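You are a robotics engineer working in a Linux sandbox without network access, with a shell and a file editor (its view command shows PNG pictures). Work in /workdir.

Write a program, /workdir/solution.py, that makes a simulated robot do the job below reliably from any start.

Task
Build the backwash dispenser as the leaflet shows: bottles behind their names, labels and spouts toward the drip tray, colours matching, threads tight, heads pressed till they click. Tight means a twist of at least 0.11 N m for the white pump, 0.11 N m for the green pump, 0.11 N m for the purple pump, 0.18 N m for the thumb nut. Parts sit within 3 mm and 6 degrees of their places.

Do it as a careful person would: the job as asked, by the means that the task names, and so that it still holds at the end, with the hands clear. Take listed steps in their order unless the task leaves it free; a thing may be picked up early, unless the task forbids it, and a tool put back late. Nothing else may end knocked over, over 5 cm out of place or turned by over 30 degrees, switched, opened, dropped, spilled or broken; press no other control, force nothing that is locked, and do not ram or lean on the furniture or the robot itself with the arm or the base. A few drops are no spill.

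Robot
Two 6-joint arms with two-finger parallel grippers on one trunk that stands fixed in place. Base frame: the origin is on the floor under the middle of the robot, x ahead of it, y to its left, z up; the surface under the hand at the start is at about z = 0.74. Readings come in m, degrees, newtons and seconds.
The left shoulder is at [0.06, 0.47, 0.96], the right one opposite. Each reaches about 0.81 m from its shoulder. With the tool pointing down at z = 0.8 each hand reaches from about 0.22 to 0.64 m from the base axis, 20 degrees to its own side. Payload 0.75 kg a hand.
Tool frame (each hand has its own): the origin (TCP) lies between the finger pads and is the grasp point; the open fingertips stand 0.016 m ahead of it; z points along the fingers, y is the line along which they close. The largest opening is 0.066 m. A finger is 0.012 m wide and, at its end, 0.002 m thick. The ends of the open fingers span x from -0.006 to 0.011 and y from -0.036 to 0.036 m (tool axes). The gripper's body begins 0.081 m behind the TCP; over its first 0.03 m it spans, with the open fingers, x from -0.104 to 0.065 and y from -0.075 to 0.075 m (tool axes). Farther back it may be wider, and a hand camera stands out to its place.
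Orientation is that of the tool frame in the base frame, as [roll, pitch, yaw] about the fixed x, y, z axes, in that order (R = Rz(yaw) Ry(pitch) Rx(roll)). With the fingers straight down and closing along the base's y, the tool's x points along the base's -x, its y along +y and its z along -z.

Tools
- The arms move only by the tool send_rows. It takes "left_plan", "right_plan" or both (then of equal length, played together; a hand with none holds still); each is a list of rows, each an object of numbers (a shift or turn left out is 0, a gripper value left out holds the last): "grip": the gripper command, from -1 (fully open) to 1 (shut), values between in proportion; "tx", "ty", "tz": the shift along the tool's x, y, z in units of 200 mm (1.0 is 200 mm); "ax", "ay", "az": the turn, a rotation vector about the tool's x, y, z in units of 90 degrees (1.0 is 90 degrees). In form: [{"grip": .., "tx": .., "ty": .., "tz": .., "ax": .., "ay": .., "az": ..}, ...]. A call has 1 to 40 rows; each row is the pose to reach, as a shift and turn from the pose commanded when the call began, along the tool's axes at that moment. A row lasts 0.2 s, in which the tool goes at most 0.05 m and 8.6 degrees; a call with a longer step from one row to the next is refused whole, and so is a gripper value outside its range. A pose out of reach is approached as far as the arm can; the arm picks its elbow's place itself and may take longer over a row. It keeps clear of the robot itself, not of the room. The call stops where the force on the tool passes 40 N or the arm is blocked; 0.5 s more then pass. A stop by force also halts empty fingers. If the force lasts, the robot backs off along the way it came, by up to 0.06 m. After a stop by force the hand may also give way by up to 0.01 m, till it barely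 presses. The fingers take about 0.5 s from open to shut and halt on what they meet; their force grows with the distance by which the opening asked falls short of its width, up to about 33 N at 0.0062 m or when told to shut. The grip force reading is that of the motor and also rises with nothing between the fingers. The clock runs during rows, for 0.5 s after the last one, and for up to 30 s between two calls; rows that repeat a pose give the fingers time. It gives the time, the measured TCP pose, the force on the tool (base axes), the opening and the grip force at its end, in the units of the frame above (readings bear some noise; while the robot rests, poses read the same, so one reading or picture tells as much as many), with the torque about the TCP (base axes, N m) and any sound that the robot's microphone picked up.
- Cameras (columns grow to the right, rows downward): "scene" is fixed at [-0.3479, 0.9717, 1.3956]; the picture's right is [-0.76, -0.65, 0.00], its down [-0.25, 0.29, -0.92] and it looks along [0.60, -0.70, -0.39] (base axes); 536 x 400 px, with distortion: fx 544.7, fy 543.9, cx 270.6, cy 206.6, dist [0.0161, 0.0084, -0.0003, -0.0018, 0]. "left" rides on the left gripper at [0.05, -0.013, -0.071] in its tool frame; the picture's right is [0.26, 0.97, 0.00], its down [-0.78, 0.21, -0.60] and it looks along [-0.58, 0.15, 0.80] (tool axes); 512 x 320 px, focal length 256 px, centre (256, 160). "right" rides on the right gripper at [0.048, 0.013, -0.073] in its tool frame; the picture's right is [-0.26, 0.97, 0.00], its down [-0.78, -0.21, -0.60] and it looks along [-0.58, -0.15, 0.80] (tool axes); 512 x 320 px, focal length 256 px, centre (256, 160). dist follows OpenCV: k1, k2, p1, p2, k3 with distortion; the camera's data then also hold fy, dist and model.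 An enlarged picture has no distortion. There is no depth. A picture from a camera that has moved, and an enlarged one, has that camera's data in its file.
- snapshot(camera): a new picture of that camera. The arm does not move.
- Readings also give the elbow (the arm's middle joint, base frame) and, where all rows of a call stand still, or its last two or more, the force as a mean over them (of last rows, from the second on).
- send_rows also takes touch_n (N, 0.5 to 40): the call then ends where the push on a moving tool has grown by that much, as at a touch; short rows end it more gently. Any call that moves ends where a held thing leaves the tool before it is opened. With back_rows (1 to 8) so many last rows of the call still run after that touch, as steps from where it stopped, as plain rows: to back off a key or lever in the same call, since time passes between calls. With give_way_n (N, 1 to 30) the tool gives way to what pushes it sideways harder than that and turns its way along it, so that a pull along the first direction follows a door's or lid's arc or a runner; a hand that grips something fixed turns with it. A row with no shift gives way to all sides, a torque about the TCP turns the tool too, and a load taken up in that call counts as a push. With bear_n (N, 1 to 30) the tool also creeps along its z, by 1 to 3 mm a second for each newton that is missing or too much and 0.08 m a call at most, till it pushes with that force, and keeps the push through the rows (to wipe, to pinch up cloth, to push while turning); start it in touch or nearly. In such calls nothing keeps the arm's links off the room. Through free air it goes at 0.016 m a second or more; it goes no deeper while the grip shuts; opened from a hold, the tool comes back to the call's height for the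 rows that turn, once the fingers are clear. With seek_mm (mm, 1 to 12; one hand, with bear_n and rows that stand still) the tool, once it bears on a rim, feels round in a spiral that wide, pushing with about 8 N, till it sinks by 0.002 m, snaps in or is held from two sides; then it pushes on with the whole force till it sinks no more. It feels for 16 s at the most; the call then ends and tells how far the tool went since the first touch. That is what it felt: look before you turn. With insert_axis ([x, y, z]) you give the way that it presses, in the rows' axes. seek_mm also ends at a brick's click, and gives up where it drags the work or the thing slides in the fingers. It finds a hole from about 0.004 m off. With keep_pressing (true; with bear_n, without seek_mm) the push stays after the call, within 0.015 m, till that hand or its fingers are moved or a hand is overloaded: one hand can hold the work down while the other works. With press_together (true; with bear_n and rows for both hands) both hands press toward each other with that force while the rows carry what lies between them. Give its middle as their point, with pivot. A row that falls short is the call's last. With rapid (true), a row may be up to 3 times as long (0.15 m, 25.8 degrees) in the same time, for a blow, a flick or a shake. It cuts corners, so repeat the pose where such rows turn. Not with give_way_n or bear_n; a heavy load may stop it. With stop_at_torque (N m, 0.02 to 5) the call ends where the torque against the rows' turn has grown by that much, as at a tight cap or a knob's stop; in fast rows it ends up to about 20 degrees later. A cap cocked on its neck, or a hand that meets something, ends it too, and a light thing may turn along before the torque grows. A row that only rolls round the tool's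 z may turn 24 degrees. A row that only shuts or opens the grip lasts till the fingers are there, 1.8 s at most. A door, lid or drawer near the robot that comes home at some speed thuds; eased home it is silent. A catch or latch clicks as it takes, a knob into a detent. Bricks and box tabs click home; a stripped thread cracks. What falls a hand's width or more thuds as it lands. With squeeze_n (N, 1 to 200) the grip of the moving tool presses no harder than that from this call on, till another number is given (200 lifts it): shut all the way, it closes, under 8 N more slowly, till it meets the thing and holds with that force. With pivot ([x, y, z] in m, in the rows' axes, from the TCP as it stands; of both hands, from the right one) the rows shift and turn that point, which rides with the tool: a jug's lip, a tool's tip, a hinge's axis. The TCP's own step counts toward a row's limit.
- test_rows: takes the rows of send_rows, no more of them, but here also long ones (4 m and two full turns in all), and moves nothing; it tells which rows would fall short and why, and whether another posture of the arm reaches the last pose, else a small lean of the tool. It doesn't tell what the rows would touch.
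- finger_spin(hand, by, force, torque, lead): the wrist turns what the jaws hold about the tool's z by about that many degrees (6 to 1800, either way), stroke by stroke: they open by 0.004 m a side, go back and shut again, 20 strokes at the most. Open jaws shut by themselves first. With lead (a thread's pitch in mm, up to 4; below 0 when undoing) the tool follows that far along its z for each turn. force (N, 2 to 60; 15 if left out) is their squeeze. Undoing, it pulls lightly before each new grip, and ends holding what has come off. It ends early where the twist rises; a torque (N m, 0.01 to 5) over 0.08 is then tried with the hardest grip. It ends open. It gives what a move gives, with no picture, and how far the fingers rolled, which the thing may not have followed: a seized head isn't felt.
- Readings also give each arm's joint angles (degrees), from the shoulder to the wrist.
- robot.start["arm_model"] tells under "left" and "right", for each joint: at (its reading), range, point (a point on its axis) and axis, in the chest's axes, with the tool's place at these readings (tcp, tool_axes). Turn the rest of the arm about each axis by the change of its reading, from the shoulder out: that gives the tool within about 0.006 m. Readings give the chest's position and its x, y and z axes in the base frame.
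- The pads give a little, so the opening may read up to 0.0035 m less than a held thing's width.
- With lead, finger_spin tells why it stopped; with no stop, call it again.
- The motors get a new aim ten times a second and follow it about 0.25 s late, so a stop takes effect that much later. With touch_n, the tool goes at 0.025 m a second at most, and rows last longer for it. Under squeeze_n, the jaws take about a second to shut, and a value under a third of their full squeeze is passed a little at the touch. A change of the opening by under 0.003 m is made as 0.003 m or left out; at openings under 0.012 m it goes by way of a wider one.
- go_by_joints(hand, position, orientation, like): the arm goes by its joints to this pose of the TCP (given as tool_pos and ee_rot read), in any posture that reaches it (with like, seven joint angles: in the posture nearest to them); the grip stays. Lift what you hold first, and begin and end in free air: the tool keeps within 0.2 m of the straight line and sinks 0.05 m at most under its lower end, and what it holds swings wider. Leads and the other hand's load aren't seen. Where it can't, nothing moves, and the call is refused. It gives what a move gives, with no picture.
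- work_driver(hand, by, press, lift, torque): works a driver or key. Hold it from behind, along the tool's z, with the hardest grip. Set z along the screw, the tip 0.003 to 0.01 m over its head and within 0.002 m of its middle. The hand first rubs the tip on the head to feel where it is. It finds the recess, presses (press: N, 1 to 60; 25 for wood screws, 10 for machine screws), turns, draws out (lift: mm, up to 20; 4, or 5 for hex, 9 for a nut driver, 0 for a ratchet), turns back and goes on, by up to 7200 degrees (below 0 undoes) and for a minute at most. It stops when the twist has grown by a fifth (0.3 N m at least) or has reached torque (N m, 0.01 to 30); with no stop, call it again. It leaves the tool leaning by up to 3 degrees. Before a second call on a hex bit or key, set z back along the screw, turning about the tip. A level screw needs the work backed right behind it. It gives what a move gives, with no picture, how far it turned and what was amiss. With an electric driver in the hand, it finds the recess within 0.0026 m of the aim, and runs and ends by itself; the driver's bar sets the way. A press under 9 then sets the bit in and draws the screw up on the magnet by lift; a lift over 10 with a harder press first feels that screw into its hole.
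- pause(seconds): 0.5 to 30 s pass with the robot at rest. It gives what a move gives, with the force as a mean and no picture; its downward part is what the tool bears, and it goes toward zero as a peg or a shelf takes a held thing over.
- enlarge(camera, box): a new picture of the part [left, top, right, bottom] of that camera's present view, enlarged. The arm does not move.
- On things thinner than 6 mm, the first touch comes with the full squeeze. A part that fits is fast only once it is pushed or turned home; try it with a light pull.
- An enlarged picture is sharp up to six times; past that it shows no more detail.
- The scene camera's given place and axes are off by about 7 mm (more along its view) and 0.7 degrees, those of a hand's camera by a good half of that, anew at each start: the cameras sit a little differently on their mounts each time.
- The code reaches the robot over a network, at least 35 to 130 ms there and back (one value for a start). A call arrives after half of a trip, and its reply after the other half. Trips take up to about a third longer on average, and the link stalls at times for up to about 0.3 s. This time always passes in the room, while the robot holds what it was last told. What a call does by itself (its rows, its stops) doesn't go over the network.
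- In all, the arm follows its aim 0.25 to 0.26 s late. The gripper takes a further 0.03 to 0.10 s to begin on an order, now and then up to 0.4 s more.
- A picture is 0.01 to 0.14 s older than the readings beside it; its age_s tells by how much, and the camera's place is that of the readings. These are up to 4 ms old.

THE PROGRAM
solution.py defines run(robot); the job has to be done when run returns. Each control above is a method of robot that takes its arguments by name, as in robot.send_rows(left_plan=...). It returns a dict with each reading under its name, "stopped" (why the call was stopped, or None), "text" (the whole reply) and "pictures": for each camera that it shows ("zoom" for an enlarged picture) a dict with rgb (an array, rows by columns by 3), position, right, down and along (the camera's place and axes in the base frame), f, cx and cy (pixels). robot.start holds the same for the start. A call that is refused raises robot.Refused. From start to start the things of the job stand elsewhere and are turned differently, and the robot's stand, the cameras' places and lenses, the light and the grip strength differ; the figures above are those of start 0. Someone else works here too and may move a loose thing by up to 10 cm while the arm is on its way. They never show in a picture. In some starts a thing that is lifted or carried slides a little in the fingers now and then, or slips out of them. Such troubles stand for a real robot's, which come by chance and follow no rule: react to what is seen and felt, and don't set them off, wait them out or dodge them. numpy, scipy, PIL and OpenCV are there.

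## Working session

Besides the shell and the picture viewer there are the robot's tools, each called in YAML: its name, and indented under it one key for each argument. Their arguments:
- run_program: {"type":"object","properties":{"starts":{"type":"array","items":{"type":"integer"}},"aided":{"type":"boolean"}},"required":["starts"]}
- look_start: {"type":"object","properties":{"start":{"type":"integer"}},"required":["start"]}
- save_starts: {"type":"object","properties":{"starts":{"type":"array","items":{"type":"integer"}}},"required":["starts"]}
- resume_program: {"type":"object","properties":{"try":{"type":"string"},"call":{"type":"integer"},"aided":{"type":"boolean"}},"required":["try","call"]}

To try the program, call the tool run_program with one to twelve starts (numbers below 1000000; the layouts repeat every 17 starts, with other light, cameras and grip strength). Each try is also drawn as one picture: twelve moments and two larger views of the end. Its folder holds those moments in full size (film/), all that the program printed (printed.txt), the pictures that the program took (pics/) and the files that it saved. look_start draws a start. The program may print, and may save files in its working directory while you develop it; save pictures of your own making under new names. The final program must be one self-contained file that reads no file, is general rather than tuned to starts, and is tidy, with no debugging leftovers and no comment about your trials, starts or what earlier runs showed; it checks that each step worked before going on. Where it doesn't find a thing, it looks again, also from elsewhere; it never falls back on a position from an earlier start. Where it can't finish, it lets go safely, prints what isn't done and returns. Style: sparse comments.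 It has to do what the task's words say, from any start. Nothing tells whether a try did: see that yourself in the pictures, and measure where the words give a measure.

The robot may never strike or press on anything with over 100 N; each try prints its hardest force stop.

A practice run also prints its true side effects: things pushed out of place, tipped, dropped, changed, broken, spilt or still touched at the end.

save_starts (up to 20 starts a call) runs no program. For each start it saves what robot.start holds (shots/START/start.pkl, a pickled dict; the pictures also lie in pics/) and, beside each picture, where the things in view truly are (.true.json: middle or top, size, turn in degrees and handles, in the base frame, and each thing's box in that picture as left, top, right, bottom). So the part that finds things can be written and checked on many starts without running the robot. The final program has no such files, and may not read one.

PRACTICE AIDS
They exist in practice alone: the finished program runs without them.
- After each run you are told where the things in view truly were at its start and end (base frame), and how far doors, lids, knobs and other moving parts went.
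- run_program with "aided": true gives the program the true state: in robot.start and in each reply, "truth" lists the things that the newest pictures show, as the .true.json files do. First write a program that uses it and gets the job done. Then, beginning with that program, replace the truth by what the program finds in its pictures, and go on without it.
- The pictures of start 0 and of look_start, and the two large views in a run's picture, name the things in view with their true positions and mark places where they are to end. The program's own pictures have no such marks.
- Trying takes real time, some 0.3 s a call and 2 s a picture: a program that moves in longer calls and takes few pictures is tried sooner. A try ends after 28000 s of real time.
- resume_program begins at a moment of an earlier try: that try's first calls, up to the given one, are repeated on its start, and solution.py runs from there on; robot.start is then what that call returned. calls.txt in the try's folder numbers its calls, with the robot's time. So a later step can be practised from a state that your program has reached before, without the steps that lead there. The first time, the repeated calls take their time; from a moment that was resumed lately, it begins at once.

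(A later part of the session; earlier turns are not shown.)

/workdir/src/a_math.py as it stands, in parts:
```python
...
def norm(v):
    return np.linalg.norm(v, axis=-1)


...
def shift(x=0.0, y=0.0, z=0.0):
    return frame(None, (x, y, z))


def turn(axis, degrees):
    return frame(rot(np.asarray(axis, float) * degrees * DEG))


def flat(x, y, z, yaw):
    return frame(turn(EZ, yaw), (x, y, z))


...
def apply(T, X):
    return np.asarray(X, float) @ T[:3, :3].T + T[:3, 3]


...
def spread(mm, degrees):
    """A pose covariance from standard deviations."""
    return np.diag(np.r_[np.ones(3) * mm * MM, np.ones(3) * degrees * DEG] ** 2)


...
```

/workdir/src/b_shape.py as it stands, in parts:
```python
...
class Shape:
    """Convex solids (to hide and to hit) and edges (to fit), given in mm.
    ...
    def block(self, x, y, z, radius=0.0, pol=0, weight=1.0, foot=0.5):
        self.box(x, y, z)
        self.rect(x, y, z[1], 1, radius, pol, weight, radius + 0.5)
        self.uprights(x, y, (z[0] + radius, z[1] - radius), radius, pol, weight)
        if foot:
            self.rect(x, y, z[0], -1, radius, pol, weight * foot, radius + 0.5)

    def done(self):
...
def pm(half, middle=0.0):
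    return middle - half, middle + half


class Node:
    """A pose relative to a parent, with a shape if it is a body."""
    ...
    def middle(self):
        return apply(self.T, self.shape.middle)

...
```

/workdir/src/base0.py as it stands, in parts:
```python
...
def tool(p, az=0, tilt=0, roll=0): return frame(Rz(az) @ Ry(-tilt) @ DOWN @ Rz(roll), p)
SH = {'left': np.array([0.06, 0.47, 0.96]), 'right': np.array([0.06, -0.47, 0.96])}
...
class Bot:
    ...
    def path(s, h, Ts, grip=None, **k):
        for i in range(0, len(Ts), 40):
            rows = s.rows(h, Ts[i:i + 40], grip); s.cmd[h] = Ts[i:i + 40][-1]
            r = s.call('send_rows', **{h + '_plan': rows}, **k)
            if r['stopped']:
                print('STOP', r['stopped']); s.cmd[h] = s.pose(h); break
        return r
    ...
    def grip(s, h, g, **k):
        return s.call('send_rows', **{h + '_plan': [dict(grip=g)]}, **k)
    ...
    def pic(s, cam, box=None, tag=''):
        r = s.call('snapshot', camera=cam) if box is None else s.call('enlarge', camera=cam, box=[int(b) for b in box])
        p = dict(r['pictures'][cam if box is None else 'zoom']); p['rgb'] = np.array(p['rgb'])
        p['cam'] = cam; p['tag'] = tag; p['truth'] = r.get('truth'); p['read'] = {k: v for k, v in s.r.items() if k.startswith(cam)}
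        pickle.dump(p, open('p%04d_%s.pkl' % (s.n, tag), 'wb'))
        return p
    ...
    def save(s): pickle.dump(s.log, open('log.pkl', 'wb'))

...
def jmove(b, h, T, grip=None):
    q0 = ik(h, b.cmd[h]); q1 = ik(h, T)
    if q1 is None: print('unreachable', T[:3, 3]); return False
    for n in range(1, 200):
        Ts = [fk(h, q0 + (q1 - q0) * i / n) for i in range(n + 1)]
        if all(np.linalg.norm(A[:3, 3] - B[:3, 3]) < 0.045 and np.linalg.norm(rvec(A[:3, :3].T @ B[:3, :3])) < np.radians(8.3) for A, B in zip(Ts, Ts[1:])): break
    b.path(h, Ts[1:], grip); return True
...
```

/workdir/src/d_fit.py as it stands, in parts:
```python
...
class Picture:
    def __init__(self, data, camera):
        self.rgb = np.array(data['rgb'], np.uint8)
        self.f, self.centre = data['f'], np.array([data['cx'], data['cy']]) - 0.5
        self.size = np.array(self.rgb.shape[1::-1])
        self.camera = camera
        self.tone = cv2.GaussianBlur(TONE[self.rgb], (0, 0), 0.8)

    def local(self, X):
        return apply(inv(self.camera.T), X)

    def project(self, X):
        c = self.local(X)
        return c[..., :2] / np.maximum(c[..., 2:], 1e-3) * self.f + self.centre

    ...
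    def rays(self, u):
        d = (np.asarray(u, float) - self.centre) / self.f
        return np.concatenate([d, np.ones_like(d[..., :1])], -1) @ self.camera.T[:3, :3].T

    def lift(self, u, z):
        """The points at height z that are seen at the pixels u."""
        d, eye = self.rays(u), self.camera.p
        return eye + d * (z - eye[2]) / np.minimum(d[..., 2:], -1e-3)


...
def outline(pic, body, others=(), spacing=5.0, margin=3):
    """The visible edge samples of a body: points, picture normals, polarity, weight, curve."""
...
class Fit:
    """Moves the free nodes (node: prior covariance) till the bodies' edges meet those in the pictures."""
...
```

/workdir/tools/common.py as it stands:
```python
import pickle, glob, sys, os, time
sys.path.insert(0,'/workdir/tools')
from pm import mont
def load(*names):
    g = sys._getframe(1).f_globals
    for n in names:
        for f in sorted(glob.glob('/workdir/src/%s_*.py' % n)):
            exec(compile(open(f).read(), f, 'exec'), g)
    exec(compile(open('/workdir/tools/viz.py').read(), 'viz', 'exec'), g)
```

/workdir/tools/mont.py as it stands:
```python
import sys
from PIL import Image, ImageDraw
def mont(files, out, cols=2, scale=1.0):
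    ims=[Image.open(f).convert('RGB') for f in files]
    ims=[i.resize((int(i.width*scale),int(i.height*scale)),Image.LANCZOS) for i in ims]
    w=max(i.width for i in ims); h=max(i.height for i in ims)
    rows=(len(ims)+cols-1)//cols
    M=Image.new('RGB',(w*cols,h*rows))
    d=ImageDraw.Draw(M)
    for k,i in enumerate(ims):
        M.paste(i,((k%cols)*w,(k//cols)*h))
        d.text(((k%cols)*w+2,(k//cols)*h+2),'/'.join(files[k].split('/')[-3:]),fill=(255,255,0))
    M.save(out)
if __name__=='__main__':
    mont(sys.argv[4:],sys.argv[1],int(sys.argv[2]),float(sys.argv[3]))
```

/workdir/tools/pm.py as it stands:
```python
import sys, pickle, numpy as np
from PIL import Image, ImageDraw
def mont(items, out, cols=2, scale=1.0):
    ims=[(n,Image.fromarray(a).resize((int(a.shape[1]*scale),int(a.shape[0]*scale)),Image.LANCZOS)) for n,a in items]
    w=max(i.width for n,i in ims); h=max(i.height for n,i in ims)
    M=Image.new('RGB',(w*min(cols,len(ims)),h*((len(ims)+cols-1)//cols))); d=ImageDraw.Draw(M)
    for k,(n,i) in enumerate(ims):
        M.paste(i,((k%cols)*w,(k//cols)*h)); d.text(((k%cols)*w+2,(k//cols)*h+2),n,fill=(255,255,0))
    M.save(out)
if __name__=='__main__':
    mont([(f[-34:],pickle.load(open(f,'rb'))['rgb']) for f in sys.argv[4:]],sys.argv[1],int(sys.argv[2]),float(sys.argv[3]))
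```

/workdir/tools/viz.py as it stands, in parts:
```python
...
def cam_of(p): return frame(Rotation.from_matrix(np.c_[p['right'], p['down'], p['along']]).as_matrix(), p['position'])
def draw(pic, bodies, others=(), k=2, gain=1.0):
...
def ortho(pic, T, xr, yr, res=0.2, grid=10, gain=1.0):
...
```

View /workdir/tmp/a.png

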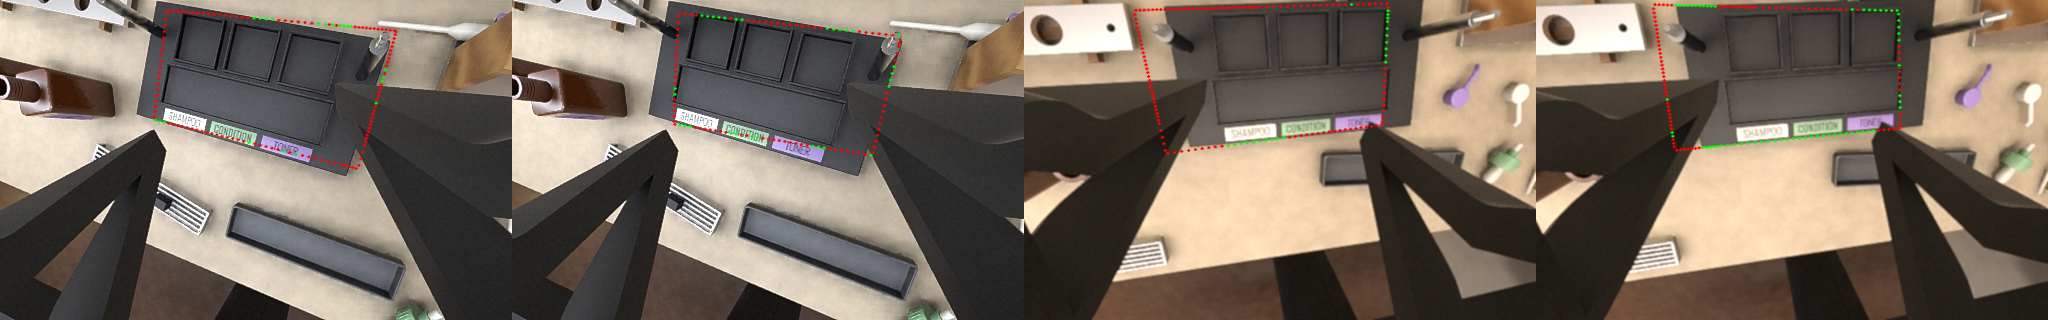

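View /workdir/tmp/b.png

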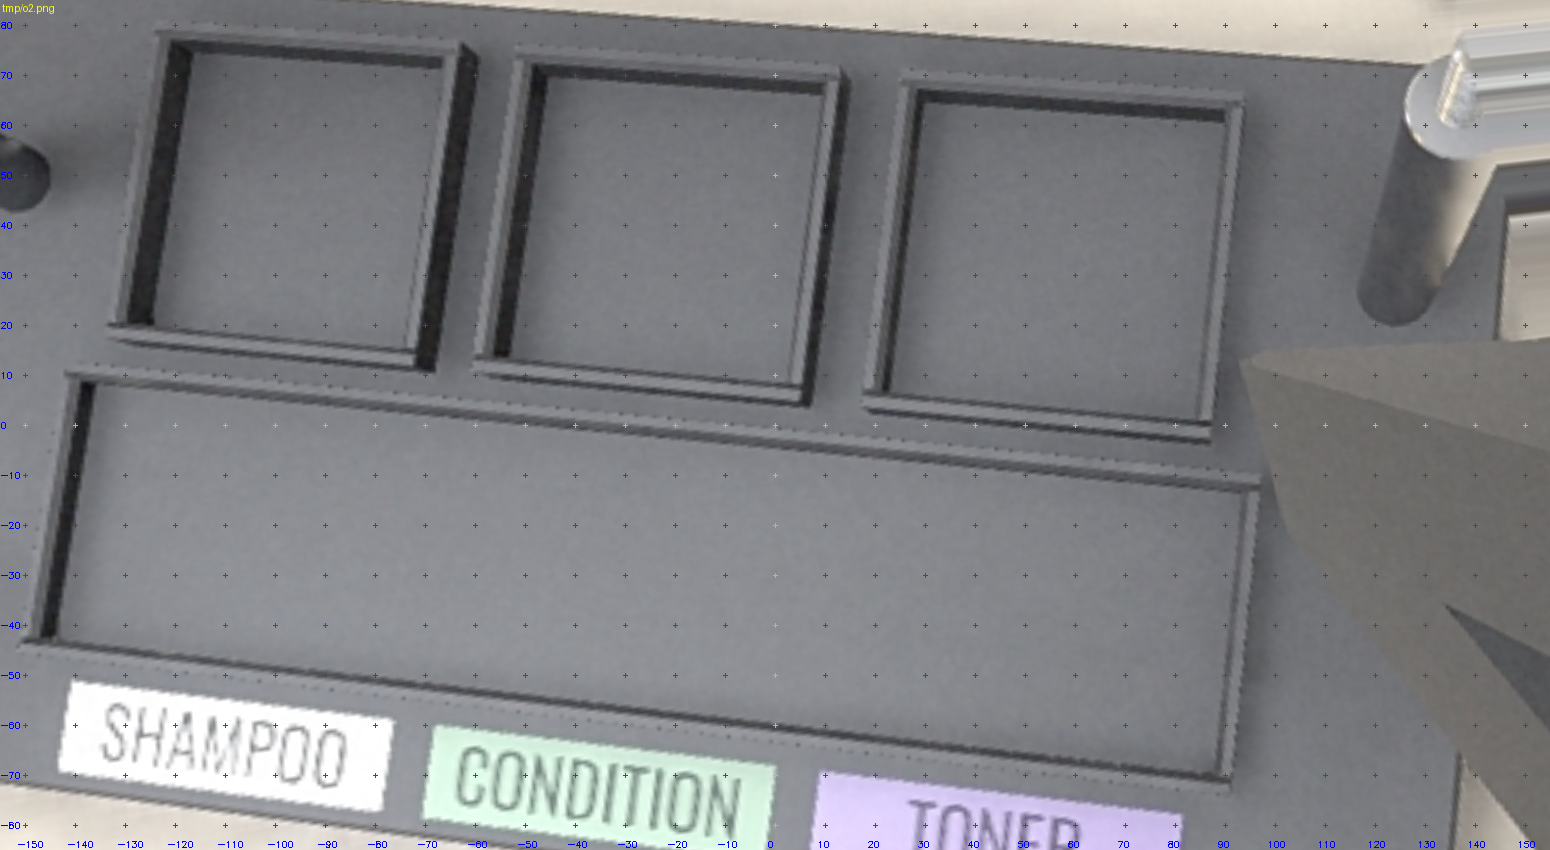

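```bash
cd /workdir; cat >> src/d_fit.py <<'EOF'

def edge_maps(pic, level):
    """How strongly each place of the reduced picture shows an edge: 16 signed, then 8 unsigned directions."""
    if level not in pic.maps:
        tone = pic.tone
        if level > 1:
            tone = cv2.resize(tone, None, fx=1 / level, fy=1 / level, interpolation=cv2.INTER_AREA)
        g = (cv2.Sobel(tone, cv2.CV_32F, 1, 0) + 1j * cv2.Sobel(tone, cv2.CV_32F, 0, 1)) / 8
        g = np.take_along_axis(g, np.abs(g).argmax(2)[..., None], 2)[..., 0]
        m = np.abs(g) + 1e-9
        strength = m * m / (m * m + 0.025 ** 2) * (0.6 + 0.4 * m / (m + 0.08))
        maps = [strength * np.maximum((g * np.exp(-1j * np.pi * k / 8)).real / m, 0) ** 8 for k in range(16)]
        maps += [np.maximum(maps[k], maps[k + 8]) for k in range(8)]
        cross = cv2.getStructuringElement(cv2.MORPH_CROSS, (3, 3))
        pic.maps[level] = np.array([cv2.GaussianBlur(cv2.dilate(m.astype(np.float32), cross), (0, 0), 0.7)
                                    for m in maps])
    return pic.maps[level]


def search(pic, body, poses, reach, others=(), grain=2.0, keep=4, on_table=True):
    """Slides the body's outline, in each pose, over the picture; gives the best poses with their scores."""
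    home, found = body.rel, []
    scale = pic.f * MM / max(pic.local(apply(poses[0], body.shape.middle))[2], 0.03)
    level = 2 ** int(np.clip(np.round(np.log2(grain * scale / 1.5)), 0, 4))
    R = int(reach * scale / level) + 1
    maps = np.pad(edge_maps(pic, level), ((0, 0), (2 * R + 1,) * 2, (2 * R + 1,) * 2), constant_values=0.2)
    for T in poses:
        body.T = T
        local, n, pol, weight, _ = outline(pic, body, others, 4.0 * level, -R * level)
        if len(local) < 6:
            continue
        u = np.round((pic.project(apply(T, local)) + 0.5) / level - 0.5).astype(int) + R + 1
        k = np.round(np.arctan2(n[:, 1], n[:, 0]) * 8 / np.pi).astype(int)
        k = np.where(pol == 0, 16 + k % 8, (k + 8 * (pol < 0)) % 16)
        total = np.zeros((2 * R + 1,) * 2, np.float32)
        for (x, y), j, w in zip(u, k, weight):
            total += np.float32(w) * maps[j, y:y + 2 * R + 1, x:x + 2 * R + 1]
        total /= weight.sum() + 1.0
        tops = np.argwhere(total >= ndimage.maximum_filter(total, 5))
        for y, x in tops[np.argsort(-total[tuple(tops.T)])[:keep]]:
            to = pic.project(body.middle) + (np.array([x, y]) - R) * level
            if on_table:
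                to = pic.lift(to, body.middle[2])
            else:
                to = pic.camera.p + pic.rays(to) * pic.local(body.middle)[2]
            found.append((total[y, x], shift(*to - body.middle) @ T))
    body.rel = home
    best, ends = [], np.array([body.shape.lo, body.shape.hi])
    for score, T in sorted(found, key=lambda f: -f[0]):
        if len(best) < keep and all(norm(apply(T, ends) - apply(B, ends)).max() > 3 * grain * MM for _, B in best):
            best.append((score, T))
    return best

EOF
python3 - <<'EOF'
import re
s=open('/workdir/src/d_fit.py').read()
s=s.replace("""(0, 0), 0.8)

    def local""","""(0, 0), 0.8)
        self.maps = {}

    def local""")
open('/workdir/src/d_fit.py','w').write(s)
EOF
cat > tmp/m1.py <<'EOF'
import sys; sys.path.insert(0,'tools')
from common import *; load('a','b','d')
s=Shape(); s.block(pm(76),pm(146),(0,8),pol=1); s.done()
out=[]
for f in ['runs/005_start9/p0004_standR4.pkl','runs/005_start2/p0017_standL3.pkl']:
    d=pickle.load(open(f,'rb')); dz=pickle.load(open(glob.glob(f[:17]+'*'+f[21:-4]+'z.pkl')[0],'rb'))
    t=[t for t in d['truth'] if 'stand' in t['name']][0]
    S=Node(flat(*t['centre'][:2],TABLE,t['yaw']+90),None,s); cam=Node(cam_of(d)); p=Picture(d,cam); pz=Picture(dz,cam)
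    t0=time.time(); c=search(p,S,[S.T@turn(EZ,a) for a in range(-8,9,2)],60,grain=4,on_table=False); print(time.time()-t0,[x[0] for x in c]); S.T=c[0][1]
    for r in (15,8,4):
        F=Fit([p,pz],[S],{S:spread(30,5)},reach=r); print(F.score(S))
    out.append(('',draw(p,[S],k=1)))
    mont([('',ortho(pz,S.T@shift(z=.008)@turn(EZ,-90),(-155,155),(-85,85),0.2,gain=1.6))],'tmp/o%d.png'%len(out))
mont(out,'tmp/a.png',4)
EOF
python3 tmp/m1.py; python3 tools/mont.py tmp/b.png 1 1 tmp/o1.png; python3 tools/pm.py tmp/c.png 4 0.85 runs/005_start9/p*_S{sham,dripgrid,driptray,greenpump.,purplepumph,thumb,disp,pumph}*pkl
```

```text
0.04770255088806152 [np.float32(0.63112813), np.float32(0.5369454), np.float32(0.5332159), np.float32(0.5241553)]
0.6081495166801972
0.807302226509293
0.8994728492251316
0.027543306350708008 [np.float32(0.6352202), np.float32(0.52947587), np.float32(0.52214456), np.float32(0.4967206)]
0.7714704461216275
0.82181533863066
0.8201105483010879
```

View /workdir/tmp/b.png

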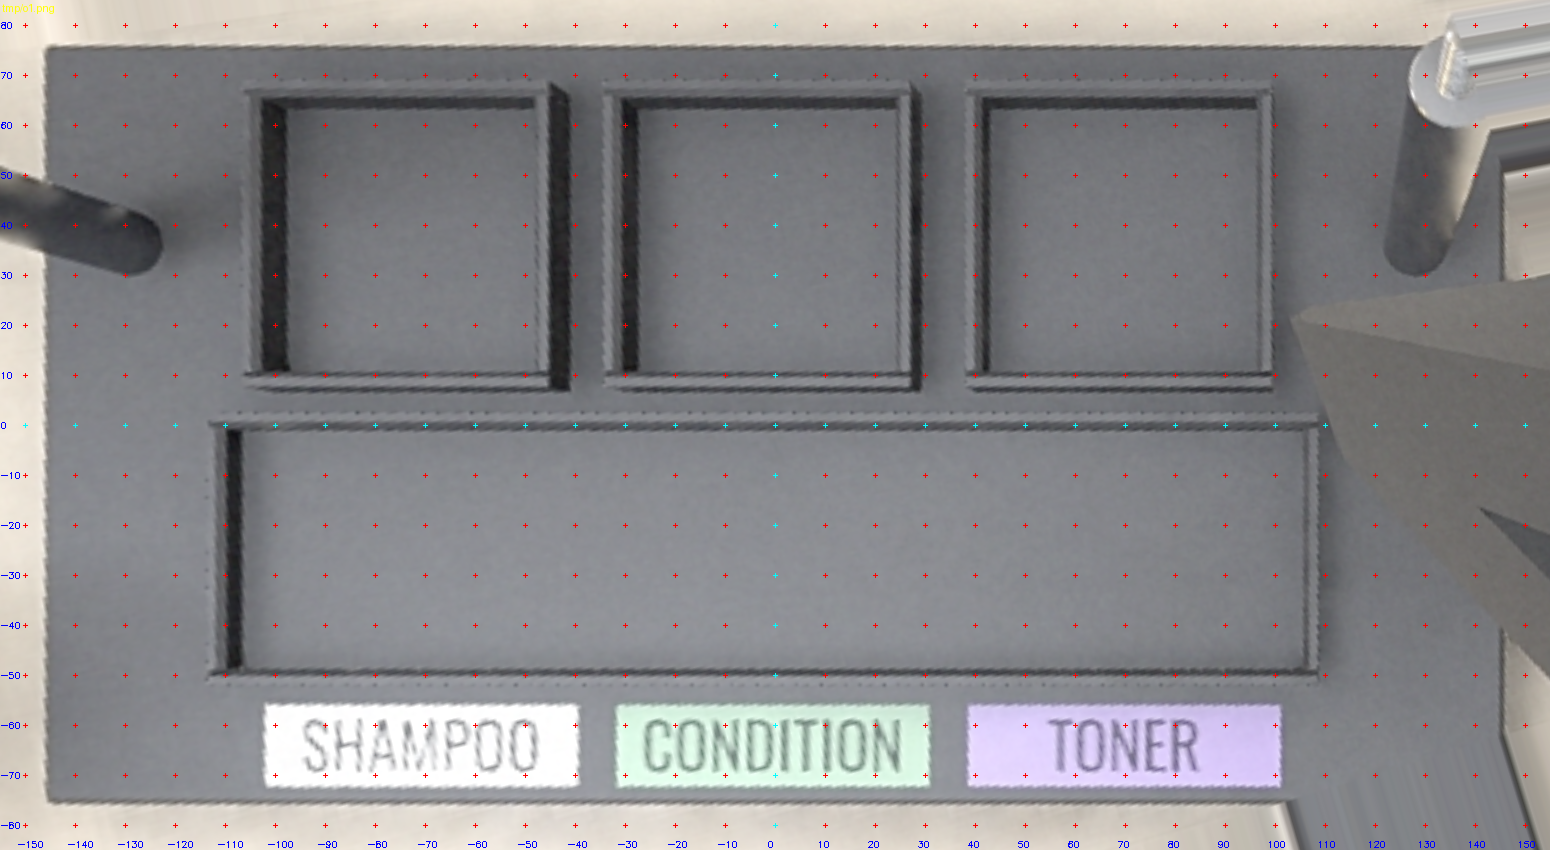

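View /workdir/tmp/c.png

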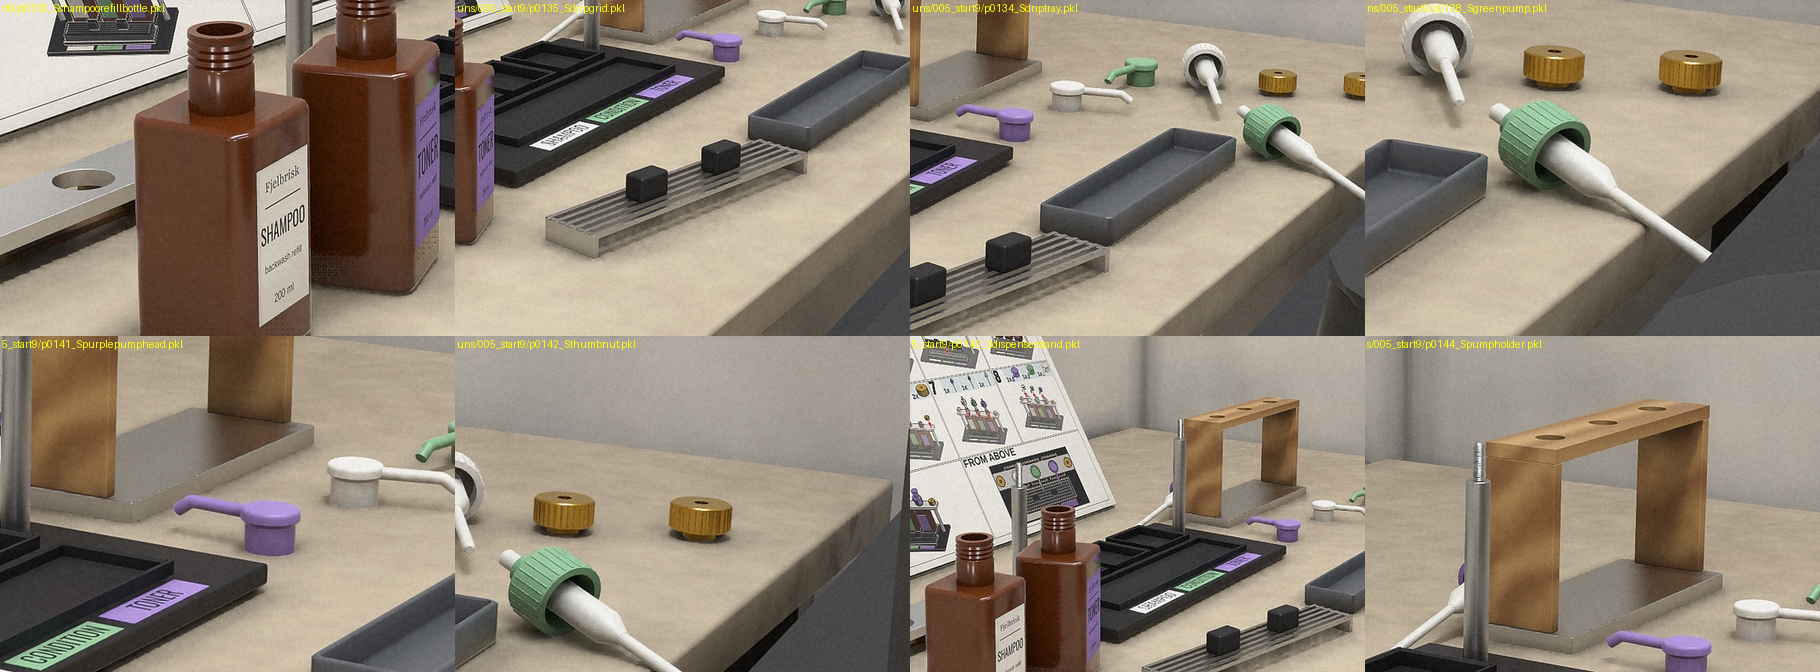

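```bash
cd /workdir
cat > exp/e3.py <<'EOF'
def run(robot):
    import sys; sys.stdout = open('out.txt', 'w', buffering=1)
    t0 = time.time(); print('t0', t0 % 10000)
    b = Bot(robot)
    park = {'left': tool([0.25, 0.58, 1.1]), 'right': tool([0.25, -0.58, 1.1])}
    for h in SH: jmove(b, h, park[h])
    for h, s in (('left', 1), ('right', -1)):
        jmove(b, h, tool([0.5, 0.52 * s, 1.1], 0, 65))
        for g in (-1, -0.2, 0.6):
            b.grip(h, g); b.pic(h, tag='fing' + h[0]); b.pic(h, [128, 50, 384, 210], tag='fingz' + h[0])
        b.grip(h, -1)
        for i, (p, az, tilt, roll) in enumerate([([0.3, 0.5, 1.08], 0, 0, -15), ([0.3, 0.27, 1.08], 0, 0, -15), ([0.3, 0.05, 1.06], 0, 0, -15), ([0.42, 0.15, 1.0], 40, 10, 0),
                ([0.5, 0.25, 1.02], 20, 15, 70), ([0.62, 0.2, 1.08], 25, 40, 160), ([0.68, 0.42, 1.08], 5, 40, 160), ([0.45, 0.42, 1.05], 5, 20, 160)]):
            if jmove(b, h, tool(np.array(p) * [1, s, 1], -az * s, tilt, roll * s)):
                b.pic(h, tag='v%s%d' % (h[0], i)); b.pic(h, [128, 0, 384, 160], tag='v%s%dz' % (h[0], i)); b.pic(h, [128, 120, 384, 280], tag='v%s%dy' % (h[0], i))
        jmove(b, h, park[h])
    b.pic('scene', tag='scene')
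    b.save(); print('t', time.time() - t0)
EOF
cat src/base0.py exp/e3.py > solution.py
```

```text
(no output)
```

run_program:
  starts: [0,1,6,7,12,13,15,16]
  aided: true

```text
start 0: the program ran to its end; ended at 73 s after 91 calls; force stops 0; side effects: none; picture: runs/006_start0/film.png
truly, at the start (base frame, m): shampoo refill bottle middle [0.527, 0.346, 0.802], turned -87.0 degrees; conditioner refill bottle middle [0.449, 0.448, 0.802], turned 71.0 degrees; toner refill bottle middle [0.583, 0.26, 0.802], turned -82.0 degrees; locking bar middle [0.669, 0.354, 0.758], turned -84.0 degrees; drip tray middle [0.426, -0.145, 0.749], turned -87.0 degrees; drip grid middle [0.395, 0.218, 0.755], turned -103.0 degrees; white pump middle [0.452, -0.434, 0.755], turned 64.0 degrees; white pump head middle [0.572, -0.353, 0.749], turned -44.0 degrees; green pump middle [0.472, -0.069, 0.759], turned 120.0 degrees; green pump head middle [0.665, -0.503, 0.749], turned -13.0 degrees; purple pump middle [0.394, -0.481, 0.755], turned 49.0 degrees; purple pump head middle [0.556, -0.277, 0.749], turned -96.0 degrees; thumb nut middle [0.386, -0.377, 0.748], turned -159.0 degrees; thumb nut middle [0.442, -0.318, 0.748], turned -112.0 degrees; pump holder middle [0.664, -0.303, 0.796], turned -87.0 degrees; dispenser stand middle [0.593, -0.007, 0.804], turned -87.0 degrees
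truly, at the end (base frame, m): shampoo refill bottle middle [0.527, 0.346, 0.802], turned -87.0 degrees; conditioner refill bottle middle [0.449, 0.448, 0.802], turned 71.0 degrees; toner refill bottle middle [0.583, 0.26, 0.802], turned -82.0 degrees; locking bar middle [0.669, 0.354, 0.758], turned -84.0 degrees; drip tray middle [0.426, -0.145, 0.749], turned -87.0 degrees; drip grid middle [0.395, 0.218, 0.755], turned -103.0 degrees; white pump middle [0.452, -0.434, 0.755], turned 64.0 degrees; white pump head middle [0.572, -0.353, 0.749], turned -44.0 degrees; green pump middle [0.472, -0.069, 0.759], turned 120.0 degrees; green pump head middle [0.665, -0.503, 0.749], turned -13.0 degrees; purple pump middle [0.394, -0.481, 0.755], turned 49.0 degrees; purple pump head middle [0.556, -0.277, 0.749], turned -96.0 degrees; thumb nut middle [0.386, -0.377, 0.748], turned -159.0 degrees; thumb nut middle [0.442, -0.318, 0.748], turned -112.0 degrees

start 1: the program ran to its end; ended at 75 s after 91 calls; force stops 0; side effects: none; picture: runs/006_start1/film.png
truly, at the start (base frame, m): shampoo refill bottle middle [0.517, 0.447, 0.802], turned -103.0 degrees; conditioner refill bottle middle [0.425, 0.418, 0.802], turned -135.0 degrees; toner refill bottle middle [0.468, 0.328, 0.802], turned -51.0 degrees; locking bar middle [0.606, 0.432, 0.758], turned -86.0 degrees; drip tray middle [0.444, -0.038, 0.749], turned -86.0 degrees; drip grid middle [0.394, 0.212, 0.755], turned -84.0 degrees; white pump middle [0.421, -0.258, 0.752], turned -41.0 degrees; white pump head middle [0.587, -0.234, 0.749], turned -75.0 degrees; green pump middle [0.442, 0.061, 0.761], turned -6.0 degrees; green pump head middle [0.568, -0.397, 0.749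], turned 81.0 degrees; purple pump middle [0.741, -0.227, 0.759], turned -81.0 degrees; purple pump head middle [0.596, -0.179, 0.749], turned -99.0 degrees; thumb nut middle [0.469, -0.178, 0.748], turned 158.0 degrees; thumb nut middle [0.47, -0.368, 0.748], turned -144.0 degrees; pump holder middle [0.702, -0.184, 0.796], turned -86.0 degrees; dispenser stand middle [0.588, 0.102, 0.804], turned -88.0 degrees
truly, at the end (base frame, m): shampoo refill bottle middle [0.517, 0.447, 0.802], turned -103.0 degrees; conditioner refill bottle middle [0.425, 0.418, 0.802], turned -135.0 degrees; toner refill bottle middle [0.468, 0.328, 0.802], turned -51.0 degrees; locking bar middle [0.606, 0.432, 0.758], turned -86.0 degrees; drip tray middle [0.444, -0.038, 0.749], turned -86.0 degrees; drip grid middle [0.394, 0.212, 0.755], turned -84.0 degrees; white pump middle [0.421, -0.258, 0.752], turned -41.0 degrees; white pump head middle [0.587, -0.234, 0.749], turned -75.0 degrees; green pump middle [0.442, 0.061, 0.761], turned -6.0 degrees; green pump head middle [0.568, -0.397, 0.749], turned 81.0 degrees; purple pump middle [0.741, -0.227, 0.759], turned -81.0 degrees; purple pump head middle [0.596, -0.179, 0.749], turned -99.0 degrees; thumb nut middle [0.469, -0.178, 0.748], turned 158.0 degrees; thumb nut middle [0.47, -0.368, 0.748], turned -144.0 degrees

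start 6: the program ran to its end; ended at 69 s after 91 calls; force stops 0; side effects: none; picture: runs/006_start6/film.png
truly, at the start (base frame, m): shampoo refill bottle middle [0.397, 0.31, 0.802], turned -16.0 degrees; conditioner refill bottle middle [0.382, 0.476, 0.802], turned -67.0 degrees; toner refill bottle middle [0.386, 0.165, 0.802], turned -58.0 degrees; locking bar middle [0.523, 0.305, 0.758], turned -93.0 degrees; drip tray middle [0.302, -0.173, 0.749], turned -93.0 degrees; drip grid middle [0.277, 0.076, 0.755], turned 101.0 degrees; white pump middle [0.704, -0.206, 0.752], turned 103.0 degrees; white pump head middle [0.412, -0.359, 0.749], turned -86.0 degrees; green pump middle [0.533, -0.29, 0.759], turned 87.0 degrees; green pump head middle [0.409, -0.41, 0.749], turned -90.0 degrees; purple pump middle [0.331, -0.396, 0.755], turned 116.0 degrees; purple pump head middle [0.386, -0.288, 0.749], turned -25.0 degrees; thumb nut middle [0.284, -0.423, 0.748], turned 30.0 degrees; thumb nut middle [0.368, -0.081, 0.748], turned 38.0 degrees; pump holder middle [0.497, -0.334, 0.796], turned -89.0 degrees; dispenser stand middle [0.484, -0.035, 0.804], turned -89.0 degrees
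truly, at the end (base frame, m): shampoo refill bottle middle [0.397, 0.31, 0.802], turned -16.0 degrees; conditioner refill bottle middle [0.382, 0.476, 0.802], turned -67.0 degrees; toner refill bottle middle [0.386, 0.165, 0.802], turned -58.0 degrees; locking bar middle [0.523, 0.305, 0.758], turned -93.0 degrees; drip tray middle [0.302, -0.173, 0.749], turned -93.0 degrees; drip grid middle [0.277, 0.076, 0.755], turned 101.0 degrees; white pump middle [0.704, -0.206, 0.752], turned 103.0 degrees; white pump head middle [0.412, -0.359, 0.749], turned -86.0 degrees; green pump middle [0.533, -0.29, 0.759], turned 87.0 degrees; green pump head middle [0.409, -0.41, 0.749], turned -90.0 degrees; purple pump middle [0.331, -0.396, 0.755], turned 116.0 degrees; purple pump head middle [0.386, -0.288, 0.749], turned -25.0 degrees; thumb nut middle [0.284, -0.423, 0.748], turned 30.0 degrees; thumb nut middle [0.368, -0.081, 0.748], turned 38.0 degrees

start 7: the program ran to its end; ended at 71 s after 91 calls; force stops 0; side effects: none; picture: runs/006_start7/film.png
truly, at the start (base frame, m): shampoo refill bottle middle [0.472, 0.359, 0.802], turned -94.0 degrees; conditioner refill bottle middle [0.458, 0.473, 0.802], turned 22.0 degrees; toner refill bottle middle [0.5, 0.222, 0.802], turned 165.0 degrees; locking bar middle [0.594, 0.351, 0.758], turned -91.0 degrees; drip tray middle [0.351, -0.156, 0.749], turned -72.0 degrees; drip grid middle [0.358, 0.304, 0.755], turned -101.0 degrees; white pump middle [0.292, -0.336, 0.755], turned 98.0 degrees; white pump head middle [0.372, -0.308, 0.749], turned -72.0 degrees; green pump middle [0.294, -0.016, 0.751], turned -40.0 degrees; green pump head middle [0.406, -0.491, 0.749], turned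 61.0 degrees; purple pump middle [0.695, -0.298, 0.752], turned -53.0 degrees; purple pump head middle [0.473, -0.268, 0.749], turned -26.0 degrees; thumb nut middle [0.375, -0.017, 0.748], turned 152.0 degrees; thumb nut middle [0.446, -0.412, 0.748], turned -159.0 degrees; dispenser stand middle [0.532, 0.004, 0.804], turned -91.0 degrees; pump holder middle [0.598, -0.318, 0.796], turned -90.0 degrees
truly, at the end (base frame, m): shampoo refill bottle middle [0.472, 0.359, 0.802], turned -94.0 degrees; conditioner refill bottle middle [0.458, 0.473, 0.802], turned 22.0 degrees; toner refill bottle middle [0.5, 0.222, 0.802], turned 165.0 degrees; locking bar middle [0.594, 0.351, 0.758], turned -91.0 degrees; drip tray middle [0.351, -0.156, 0.749], turned -72.0 degrees; drip grid middle [0.358, 0.304, 0.755], turned -101.0 degrees; white pump middle [0.292, -0.336, 0.755], turned 98.0 degrees; white pump head middle [0.372, -0.308, 0.749], turned -72.0 degrees; green pump middle [0.294, -0.016, 0.751], turned -40.0 degrees; green pump head middle [0.406, -0.491, 0.749], turned 61.0 degrees; purple pump middle [0.695, -0.298, 0.752], turned -53.0 degrees; purple pump head middle [0.473, -0.268, 0.749], turned -26.0 degrees; thumb nut middle [0.375, -0.017, 0.748], turned 152.0 degrees; thumb nut middle [0.446, -0.412, 0.748], turned -159.0 degrees

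start 12: the program ran to its end; ended at 70 s after 91 calls; force stops 0; side effects: none; picture: runs/006_start12/film.png
truly, at the start (base frame, m): shampoo refill bottle middle [0.462, 0.378, 0.802], turned -104.0 degrees; conditioner refill bottle middle [0.516, 0.477, 0.802], turned -122.0 degrees; toner refill bottle middle [0.551, 0.308, 0.802], turned 114.0 degrees; locking bar middle [0.644, 0.402, 0.758], turned -78.0 degrees; drip tray middle [0.429, -0.061, 0.749], turned -68.0 degrees; drip grid middle [0.428, 0.167, 0.755], turned -86.0 degrees; white pump middle [0.381, -0.292, 0.756], turned 6.0 degrees; white pump head middle [0.582, -0.215, 0.749], turned -78.0 degrees; green pump middle [0.408, -0.354, 0.752], turned 37.0 degrees; green pump head middle [0.567, -0.336, 0.749], turned 78.0 degrees; purple pump middle [0.748, -0.24, 0.755], turned 124.0 degrees; purple pump head middle [0.553, -0.123, 0.749], turned -128.0 degrees; thumb nut middle [0.431, -0.204, 0.748], turned 116.0 degrees; thumb nut middle [0.628, -0.262, 0.748], turned 75.0 degrees; dispenser stand middle [0.582, 0.085, 0.804], turned -85.0 degrees; pump holder middle [0.706, -0.193, 0.796], turned -94.0 degrees
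truly, at the end (base frame, m): shampoo refill bottle middle [0.462, 0.378, 0.802], turned -104.0 degrees; conditioner refill bottle middle [0.516, 0.477, 0.802], turned -122.0 degrees; toner refill bottle middle [0.551, 0.308, 0.802], turned 114.0 degrees; locking bar middle [0.644, 0.402, 0.758], turned -78.0 degrees; drip tray middle [0.429, -0.061, 0.749], turned -68.0 degrees; drip grid middle [0.428, 0.167, 0.755], turned -86.0 degrees; white pump middle [0.381, -0.292, 0.756], turned 6.0 degrees; white pump head middle [0.582, -0.215, 0.749], turned -78.0 degrees; green pump middle [0.408, -0.354, 0.752], turned 37.0 degrees; green pump head middle [0.567, -0.336, 0.749], turned 78.0 degrees; purple pump middle [0.748, -0.24, 0.755], turned 124.0 degrees; purple pump head middle [0.553, -0.123, 0.749], turned -128.0 degrees; thumb nut middle [0.431, -0.204, 0.748], turned 116.0 degrees; thumb nut middle [0.628, -0.262, 0.748], turned 75.0 degrees

start 13: the program ran to its end; ended at 68 s after 91 calls; force stops 0; side effects: none; picture: runs/006_start13/film.png
truly, at the start (base frame, m): shampoo refill bottle middle [0.453, 0.391, 0.802], turned 158.0 degrees; conditioner refill bottle middle [0.353, 0.499, 0.802], turned 16.0 degrees; toner refill bottle middle [0.452, 0.268, 0.802], turned -102.0 degrees; locking bar middle [0.562, 0.413, 0.758], turned -88.0 degrees; drip tray middle [0.355, 0.003, 0.749], turned -83.0 degrees; drip grid middle [0.343, 0.267, 0.755], turned 68.0 degrees; white pump middle [0.62, -0.375, 0.752], turned -100.0 degrees; white pump head middle [0.502, -0.228, 0.749], turned -105.0 degrees; green pump middle [0.335, -0.095, 0.76], turned 162.0 degrees; green pump head middle [0.536, -0.413, 0.749],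 turned 167.0 degrees; purple pump middle [0.411, -0.102, 0.755], turned -18.0 degrees; purple pump head middle [0.488, -0.165, 0.749], turned -80.0 degrees; thumb nut middle [0.378, -0.237, 0.748], turned -46.0 degrees; thumb nut middle [0.7, -0.139, 0.748], turned -100.0 degrees; dispenser stand middle [0.536, 0.069, 0.804], turned -87.0 degrees
truly, at the end (base frame, m): shampoo refill bottle middle [0.453, 0.391, 0.802], turned 158.0 degrees; conditioner refill bottle middle [0.353, 0.499, 0.802], turned 16.0 degrees; toner refill bottle middle [0.452, 0.268, 0.802], turned -102.0 degrees; locking bar middle [0.562, 0.413, 0.758], turned -88.0 degrees; drip tray middle [0.355, 0.003, 0.749], turned -83.0 degrees; drip grid middle [0.343, 0.267, 0.755], turned 68.0 degrees; white pump middle [0.62, -0.375, 0.752], turned -100.0 degrees; white pump head middle [0.502, -0.228, 0.749], turned -105.0 degrees; green pump middle [0.335, -0.095, 0.76], turned 162.0 degrees; green pump head middle [0.536, -0.413, 0.749], turned 167.0 degrees; purple pump middle [0.411, -0.102, 0.755], turned -18.0 degrees; purple pump head middle [0.488, -0.165, 0.749], turned -80.0 degrees; thumb nut middle [0.378, -0.237, 0.748], turned -46.0 degrees; thumb nut middle [0.7, -0.139, 0.748], turned -100.0 degrees

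start 15: the program ran to its end; ended at 68 s after 91 calls; force stops 0; side effects: none; picture: runs/006_start15/film.png
truly, at the start (base frame, m): shampoo refill bottle middle [0.579, 0.346, 0.802], turned -178.0 degrees; conditioner refill bottle middle [0.429, 0.374, 0.802], turned -92.0 degrees; toner refill bottle middle [0.556, 0.233, 0.802], turned -98.0 degrees; locking bar middle [0.664, 0.34, 0.758], turned -95.0 degrees; drip tray middle [0.354, -0.126, 0.749], turned 65.0 degrees; drip grid middle [0.354, 0.179, 0.755], turned -116.0 degrees; white pump middle [0.248, -0.345, 0.755], turned 91.0 degrees; white pump head middle [0.433, -0.292, 0.749], turned -64.0 degrees; green pump middle [0.67, -0.33, 0.755], turned -8.0 degrees; green pump head middle [0.422, -0.379, 0.749], turned -82.0 degrees; purple pump middle [0.379, -0.171, 0.767], turned -146.0 degrees; purple pump head middle [0.467, -0.201, 0.749], turned 103.0 degrees; thumb nut middle [0.513, -0.461, 0.748], turned -4.0 degrees; thumb nut middle [0.651, -0.29, 0.748], turned -179.0 degrees; dispenser stand middle [0.525, 0.007, 0.804], turned -95.0 degrees; pump holder middle [0.556, -0.315, 0.796], turned -86.0 degrees
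truly, at the end (base frame, m): shampoo refill bottle middle [0.579, 0.346, 0.802], turned -178.0 degrees; conditioner refill bottle middle [0.429, 0.374, 0.802], turned -92.0 degrees; toner refill bottle middle [0.556, 0.233, 0.802], turned -98.0 degrees; locking bar middle [0.664, 0.34, 0.758], turned -95.0 degrees; drip tray middle [0.354, -0.126, 0.749], turned 65.0 degrees; drip grid middle [0.354, 0.179, 0.755], turned -116.0 degrees; white pump middle [0.248, -0.345, 0.755], turned 91.0 degrees; white pump head middle [0.433, -0.292, 0.749], turned -64.0 degrees; green pump middle [0.67, -0.33, 0.755], turned -8.0 degrees; green pump head middle [0.422, -0.379, 0.749], turned -82.0 degrees; purple pump middle [0.379, -0.171, 0.767], turned -146.0 degrees; purple pump head middle [0.467, -0.201, 0.749], turned 103.0 degrees; thumb nut middle [0.513, -0.461, 0.748], turned -4.0 degrees; thumb nut middle [0.651, -0.29, 0.748], turned -179.0 degrees

start 16: the program ran to its end; ended at 67 s after 91 calls; force stops 0; side effects: none; picture: runs/006_start16/film.png
truly, at the start (base frame, m): shampoo refill bottle middle [0.347, 0.208, 0.802], turned -76.0 degrees; conditioner refill bottle middle [0.438, 0.409, 0.802], turned 89.0 degrees; toner refill bottle middle [0.446, 0.221, 0.802], turned 128.0 degrees; locking bar middle [0.582, 0.355, 0.758], turned -91.0 degrees; drip tray middle [0.341, -0.14, 0.749], turned -101.0 degrees; drip grid middle [0.362, 0.411, 0.755], turned -94.0 degrees; white pump middle [0.354, -0.334, 0.752], turned -7.0 degrees; white pump head middle [0.51, -0.348, 0.749], turned -125.0 degrees; green pump middle [0.688, -0.222, 0.752], turned -71.0 degrees; green pump head middle [0.561, -0.465, 0.749],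 turned -68.0 degrees; purple pump middle [0.468, -0.465, 0.753], turned -4.0 degrees; purple pump head middle [0.475, -0.265, 0.749], turned -65.0 degrees; thumb nut middle [0.396, 0.03, 0.748], turned -4.0 degrees; thumb nut middle [0.375, -0.494, 0.748], turned -66.0 degrees; dispenser stand middle [0.523, 0.013, 0.804], turned -90.0 degrees; pump holder middle [0.601, -0.302, 0.796], turned -92.0 degrees
truly, at the end (base frame, m): shampoo refill bottle middle [0.347, 0.208, 0.802], turned -76.0 degrees; conditioner refill bottle middle [0.438, 0.409, 0.802], turned 89.0 degrees; toner refill bottle middle [0.446, 0.221, 0.802], turned 128.0 degrees; locking bar middle [0.582, 0.355, 0.758], turned -91.0 degrees; drip tray middle [0.341, -0.14, 0.749], turned -101.0 degrees; drip grid middle [0.362, 0.411, 0.755], turned -94.0 degrees; white pump middle [0.354, -0.334, 0.752], turned -7.0 degrees; white pump head middle [0.51, -0.348, 0.749], turned -125.0 degrees; green pump middle [0.688, -0.222, 0.752], turned -71.0 degrees; green pump head middle [0.561, -0.465, 0.749], turned -68.0 degrees; purple pump middle [0.468, -0.465, 0.753], turned -4.0 degrees; purple pump head middle [0.475, -0.265, 0.749], turned -65.0 degrees; thumb nut middle [0.396, 0.03, 0.748], turned -4.0 degrees; thumb nut middle [0.375, -0.494, 0.748], turned -66.0 degrees
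```

```bash
cd /workdir; grep -h '^t' runs/006*/out.txt | tr '\n' ' '; grep -hv '^t' runs/006*/out.txt | sort | uniq -c; python3 tools/pm.py tmp/a.png 3 1.2 runs/006_start1/p*_fingl.pkl runs/006_start1/p*_fingzl.pkl runs/006_start1/p*_fingr.pkl
```

```text
t0 307.673547744751 t 40.90910744667053 t0 315.02955079078674 t 42.235201835632324 t0 307.2010178565979 t 41.3412926197052 t0 307.6440796852112 t 39.77035665512085 t0 316.0135154724121 t 40.031304121017456 t0 307.8656756877899 t 39.616037368774414 t0 315.97670340538025 t 39.24129247665405 t0 315.37427592277527 t 39.15630555152893       1 STOP stopped in row 14 (right hand): the arm was blocked (hand on something outside); the commanded pose is now the measured one
      1 STOP stopped in row 20 (right hand): the arm was blocked (hand on something outside); the commanded pose is now the measured one
```

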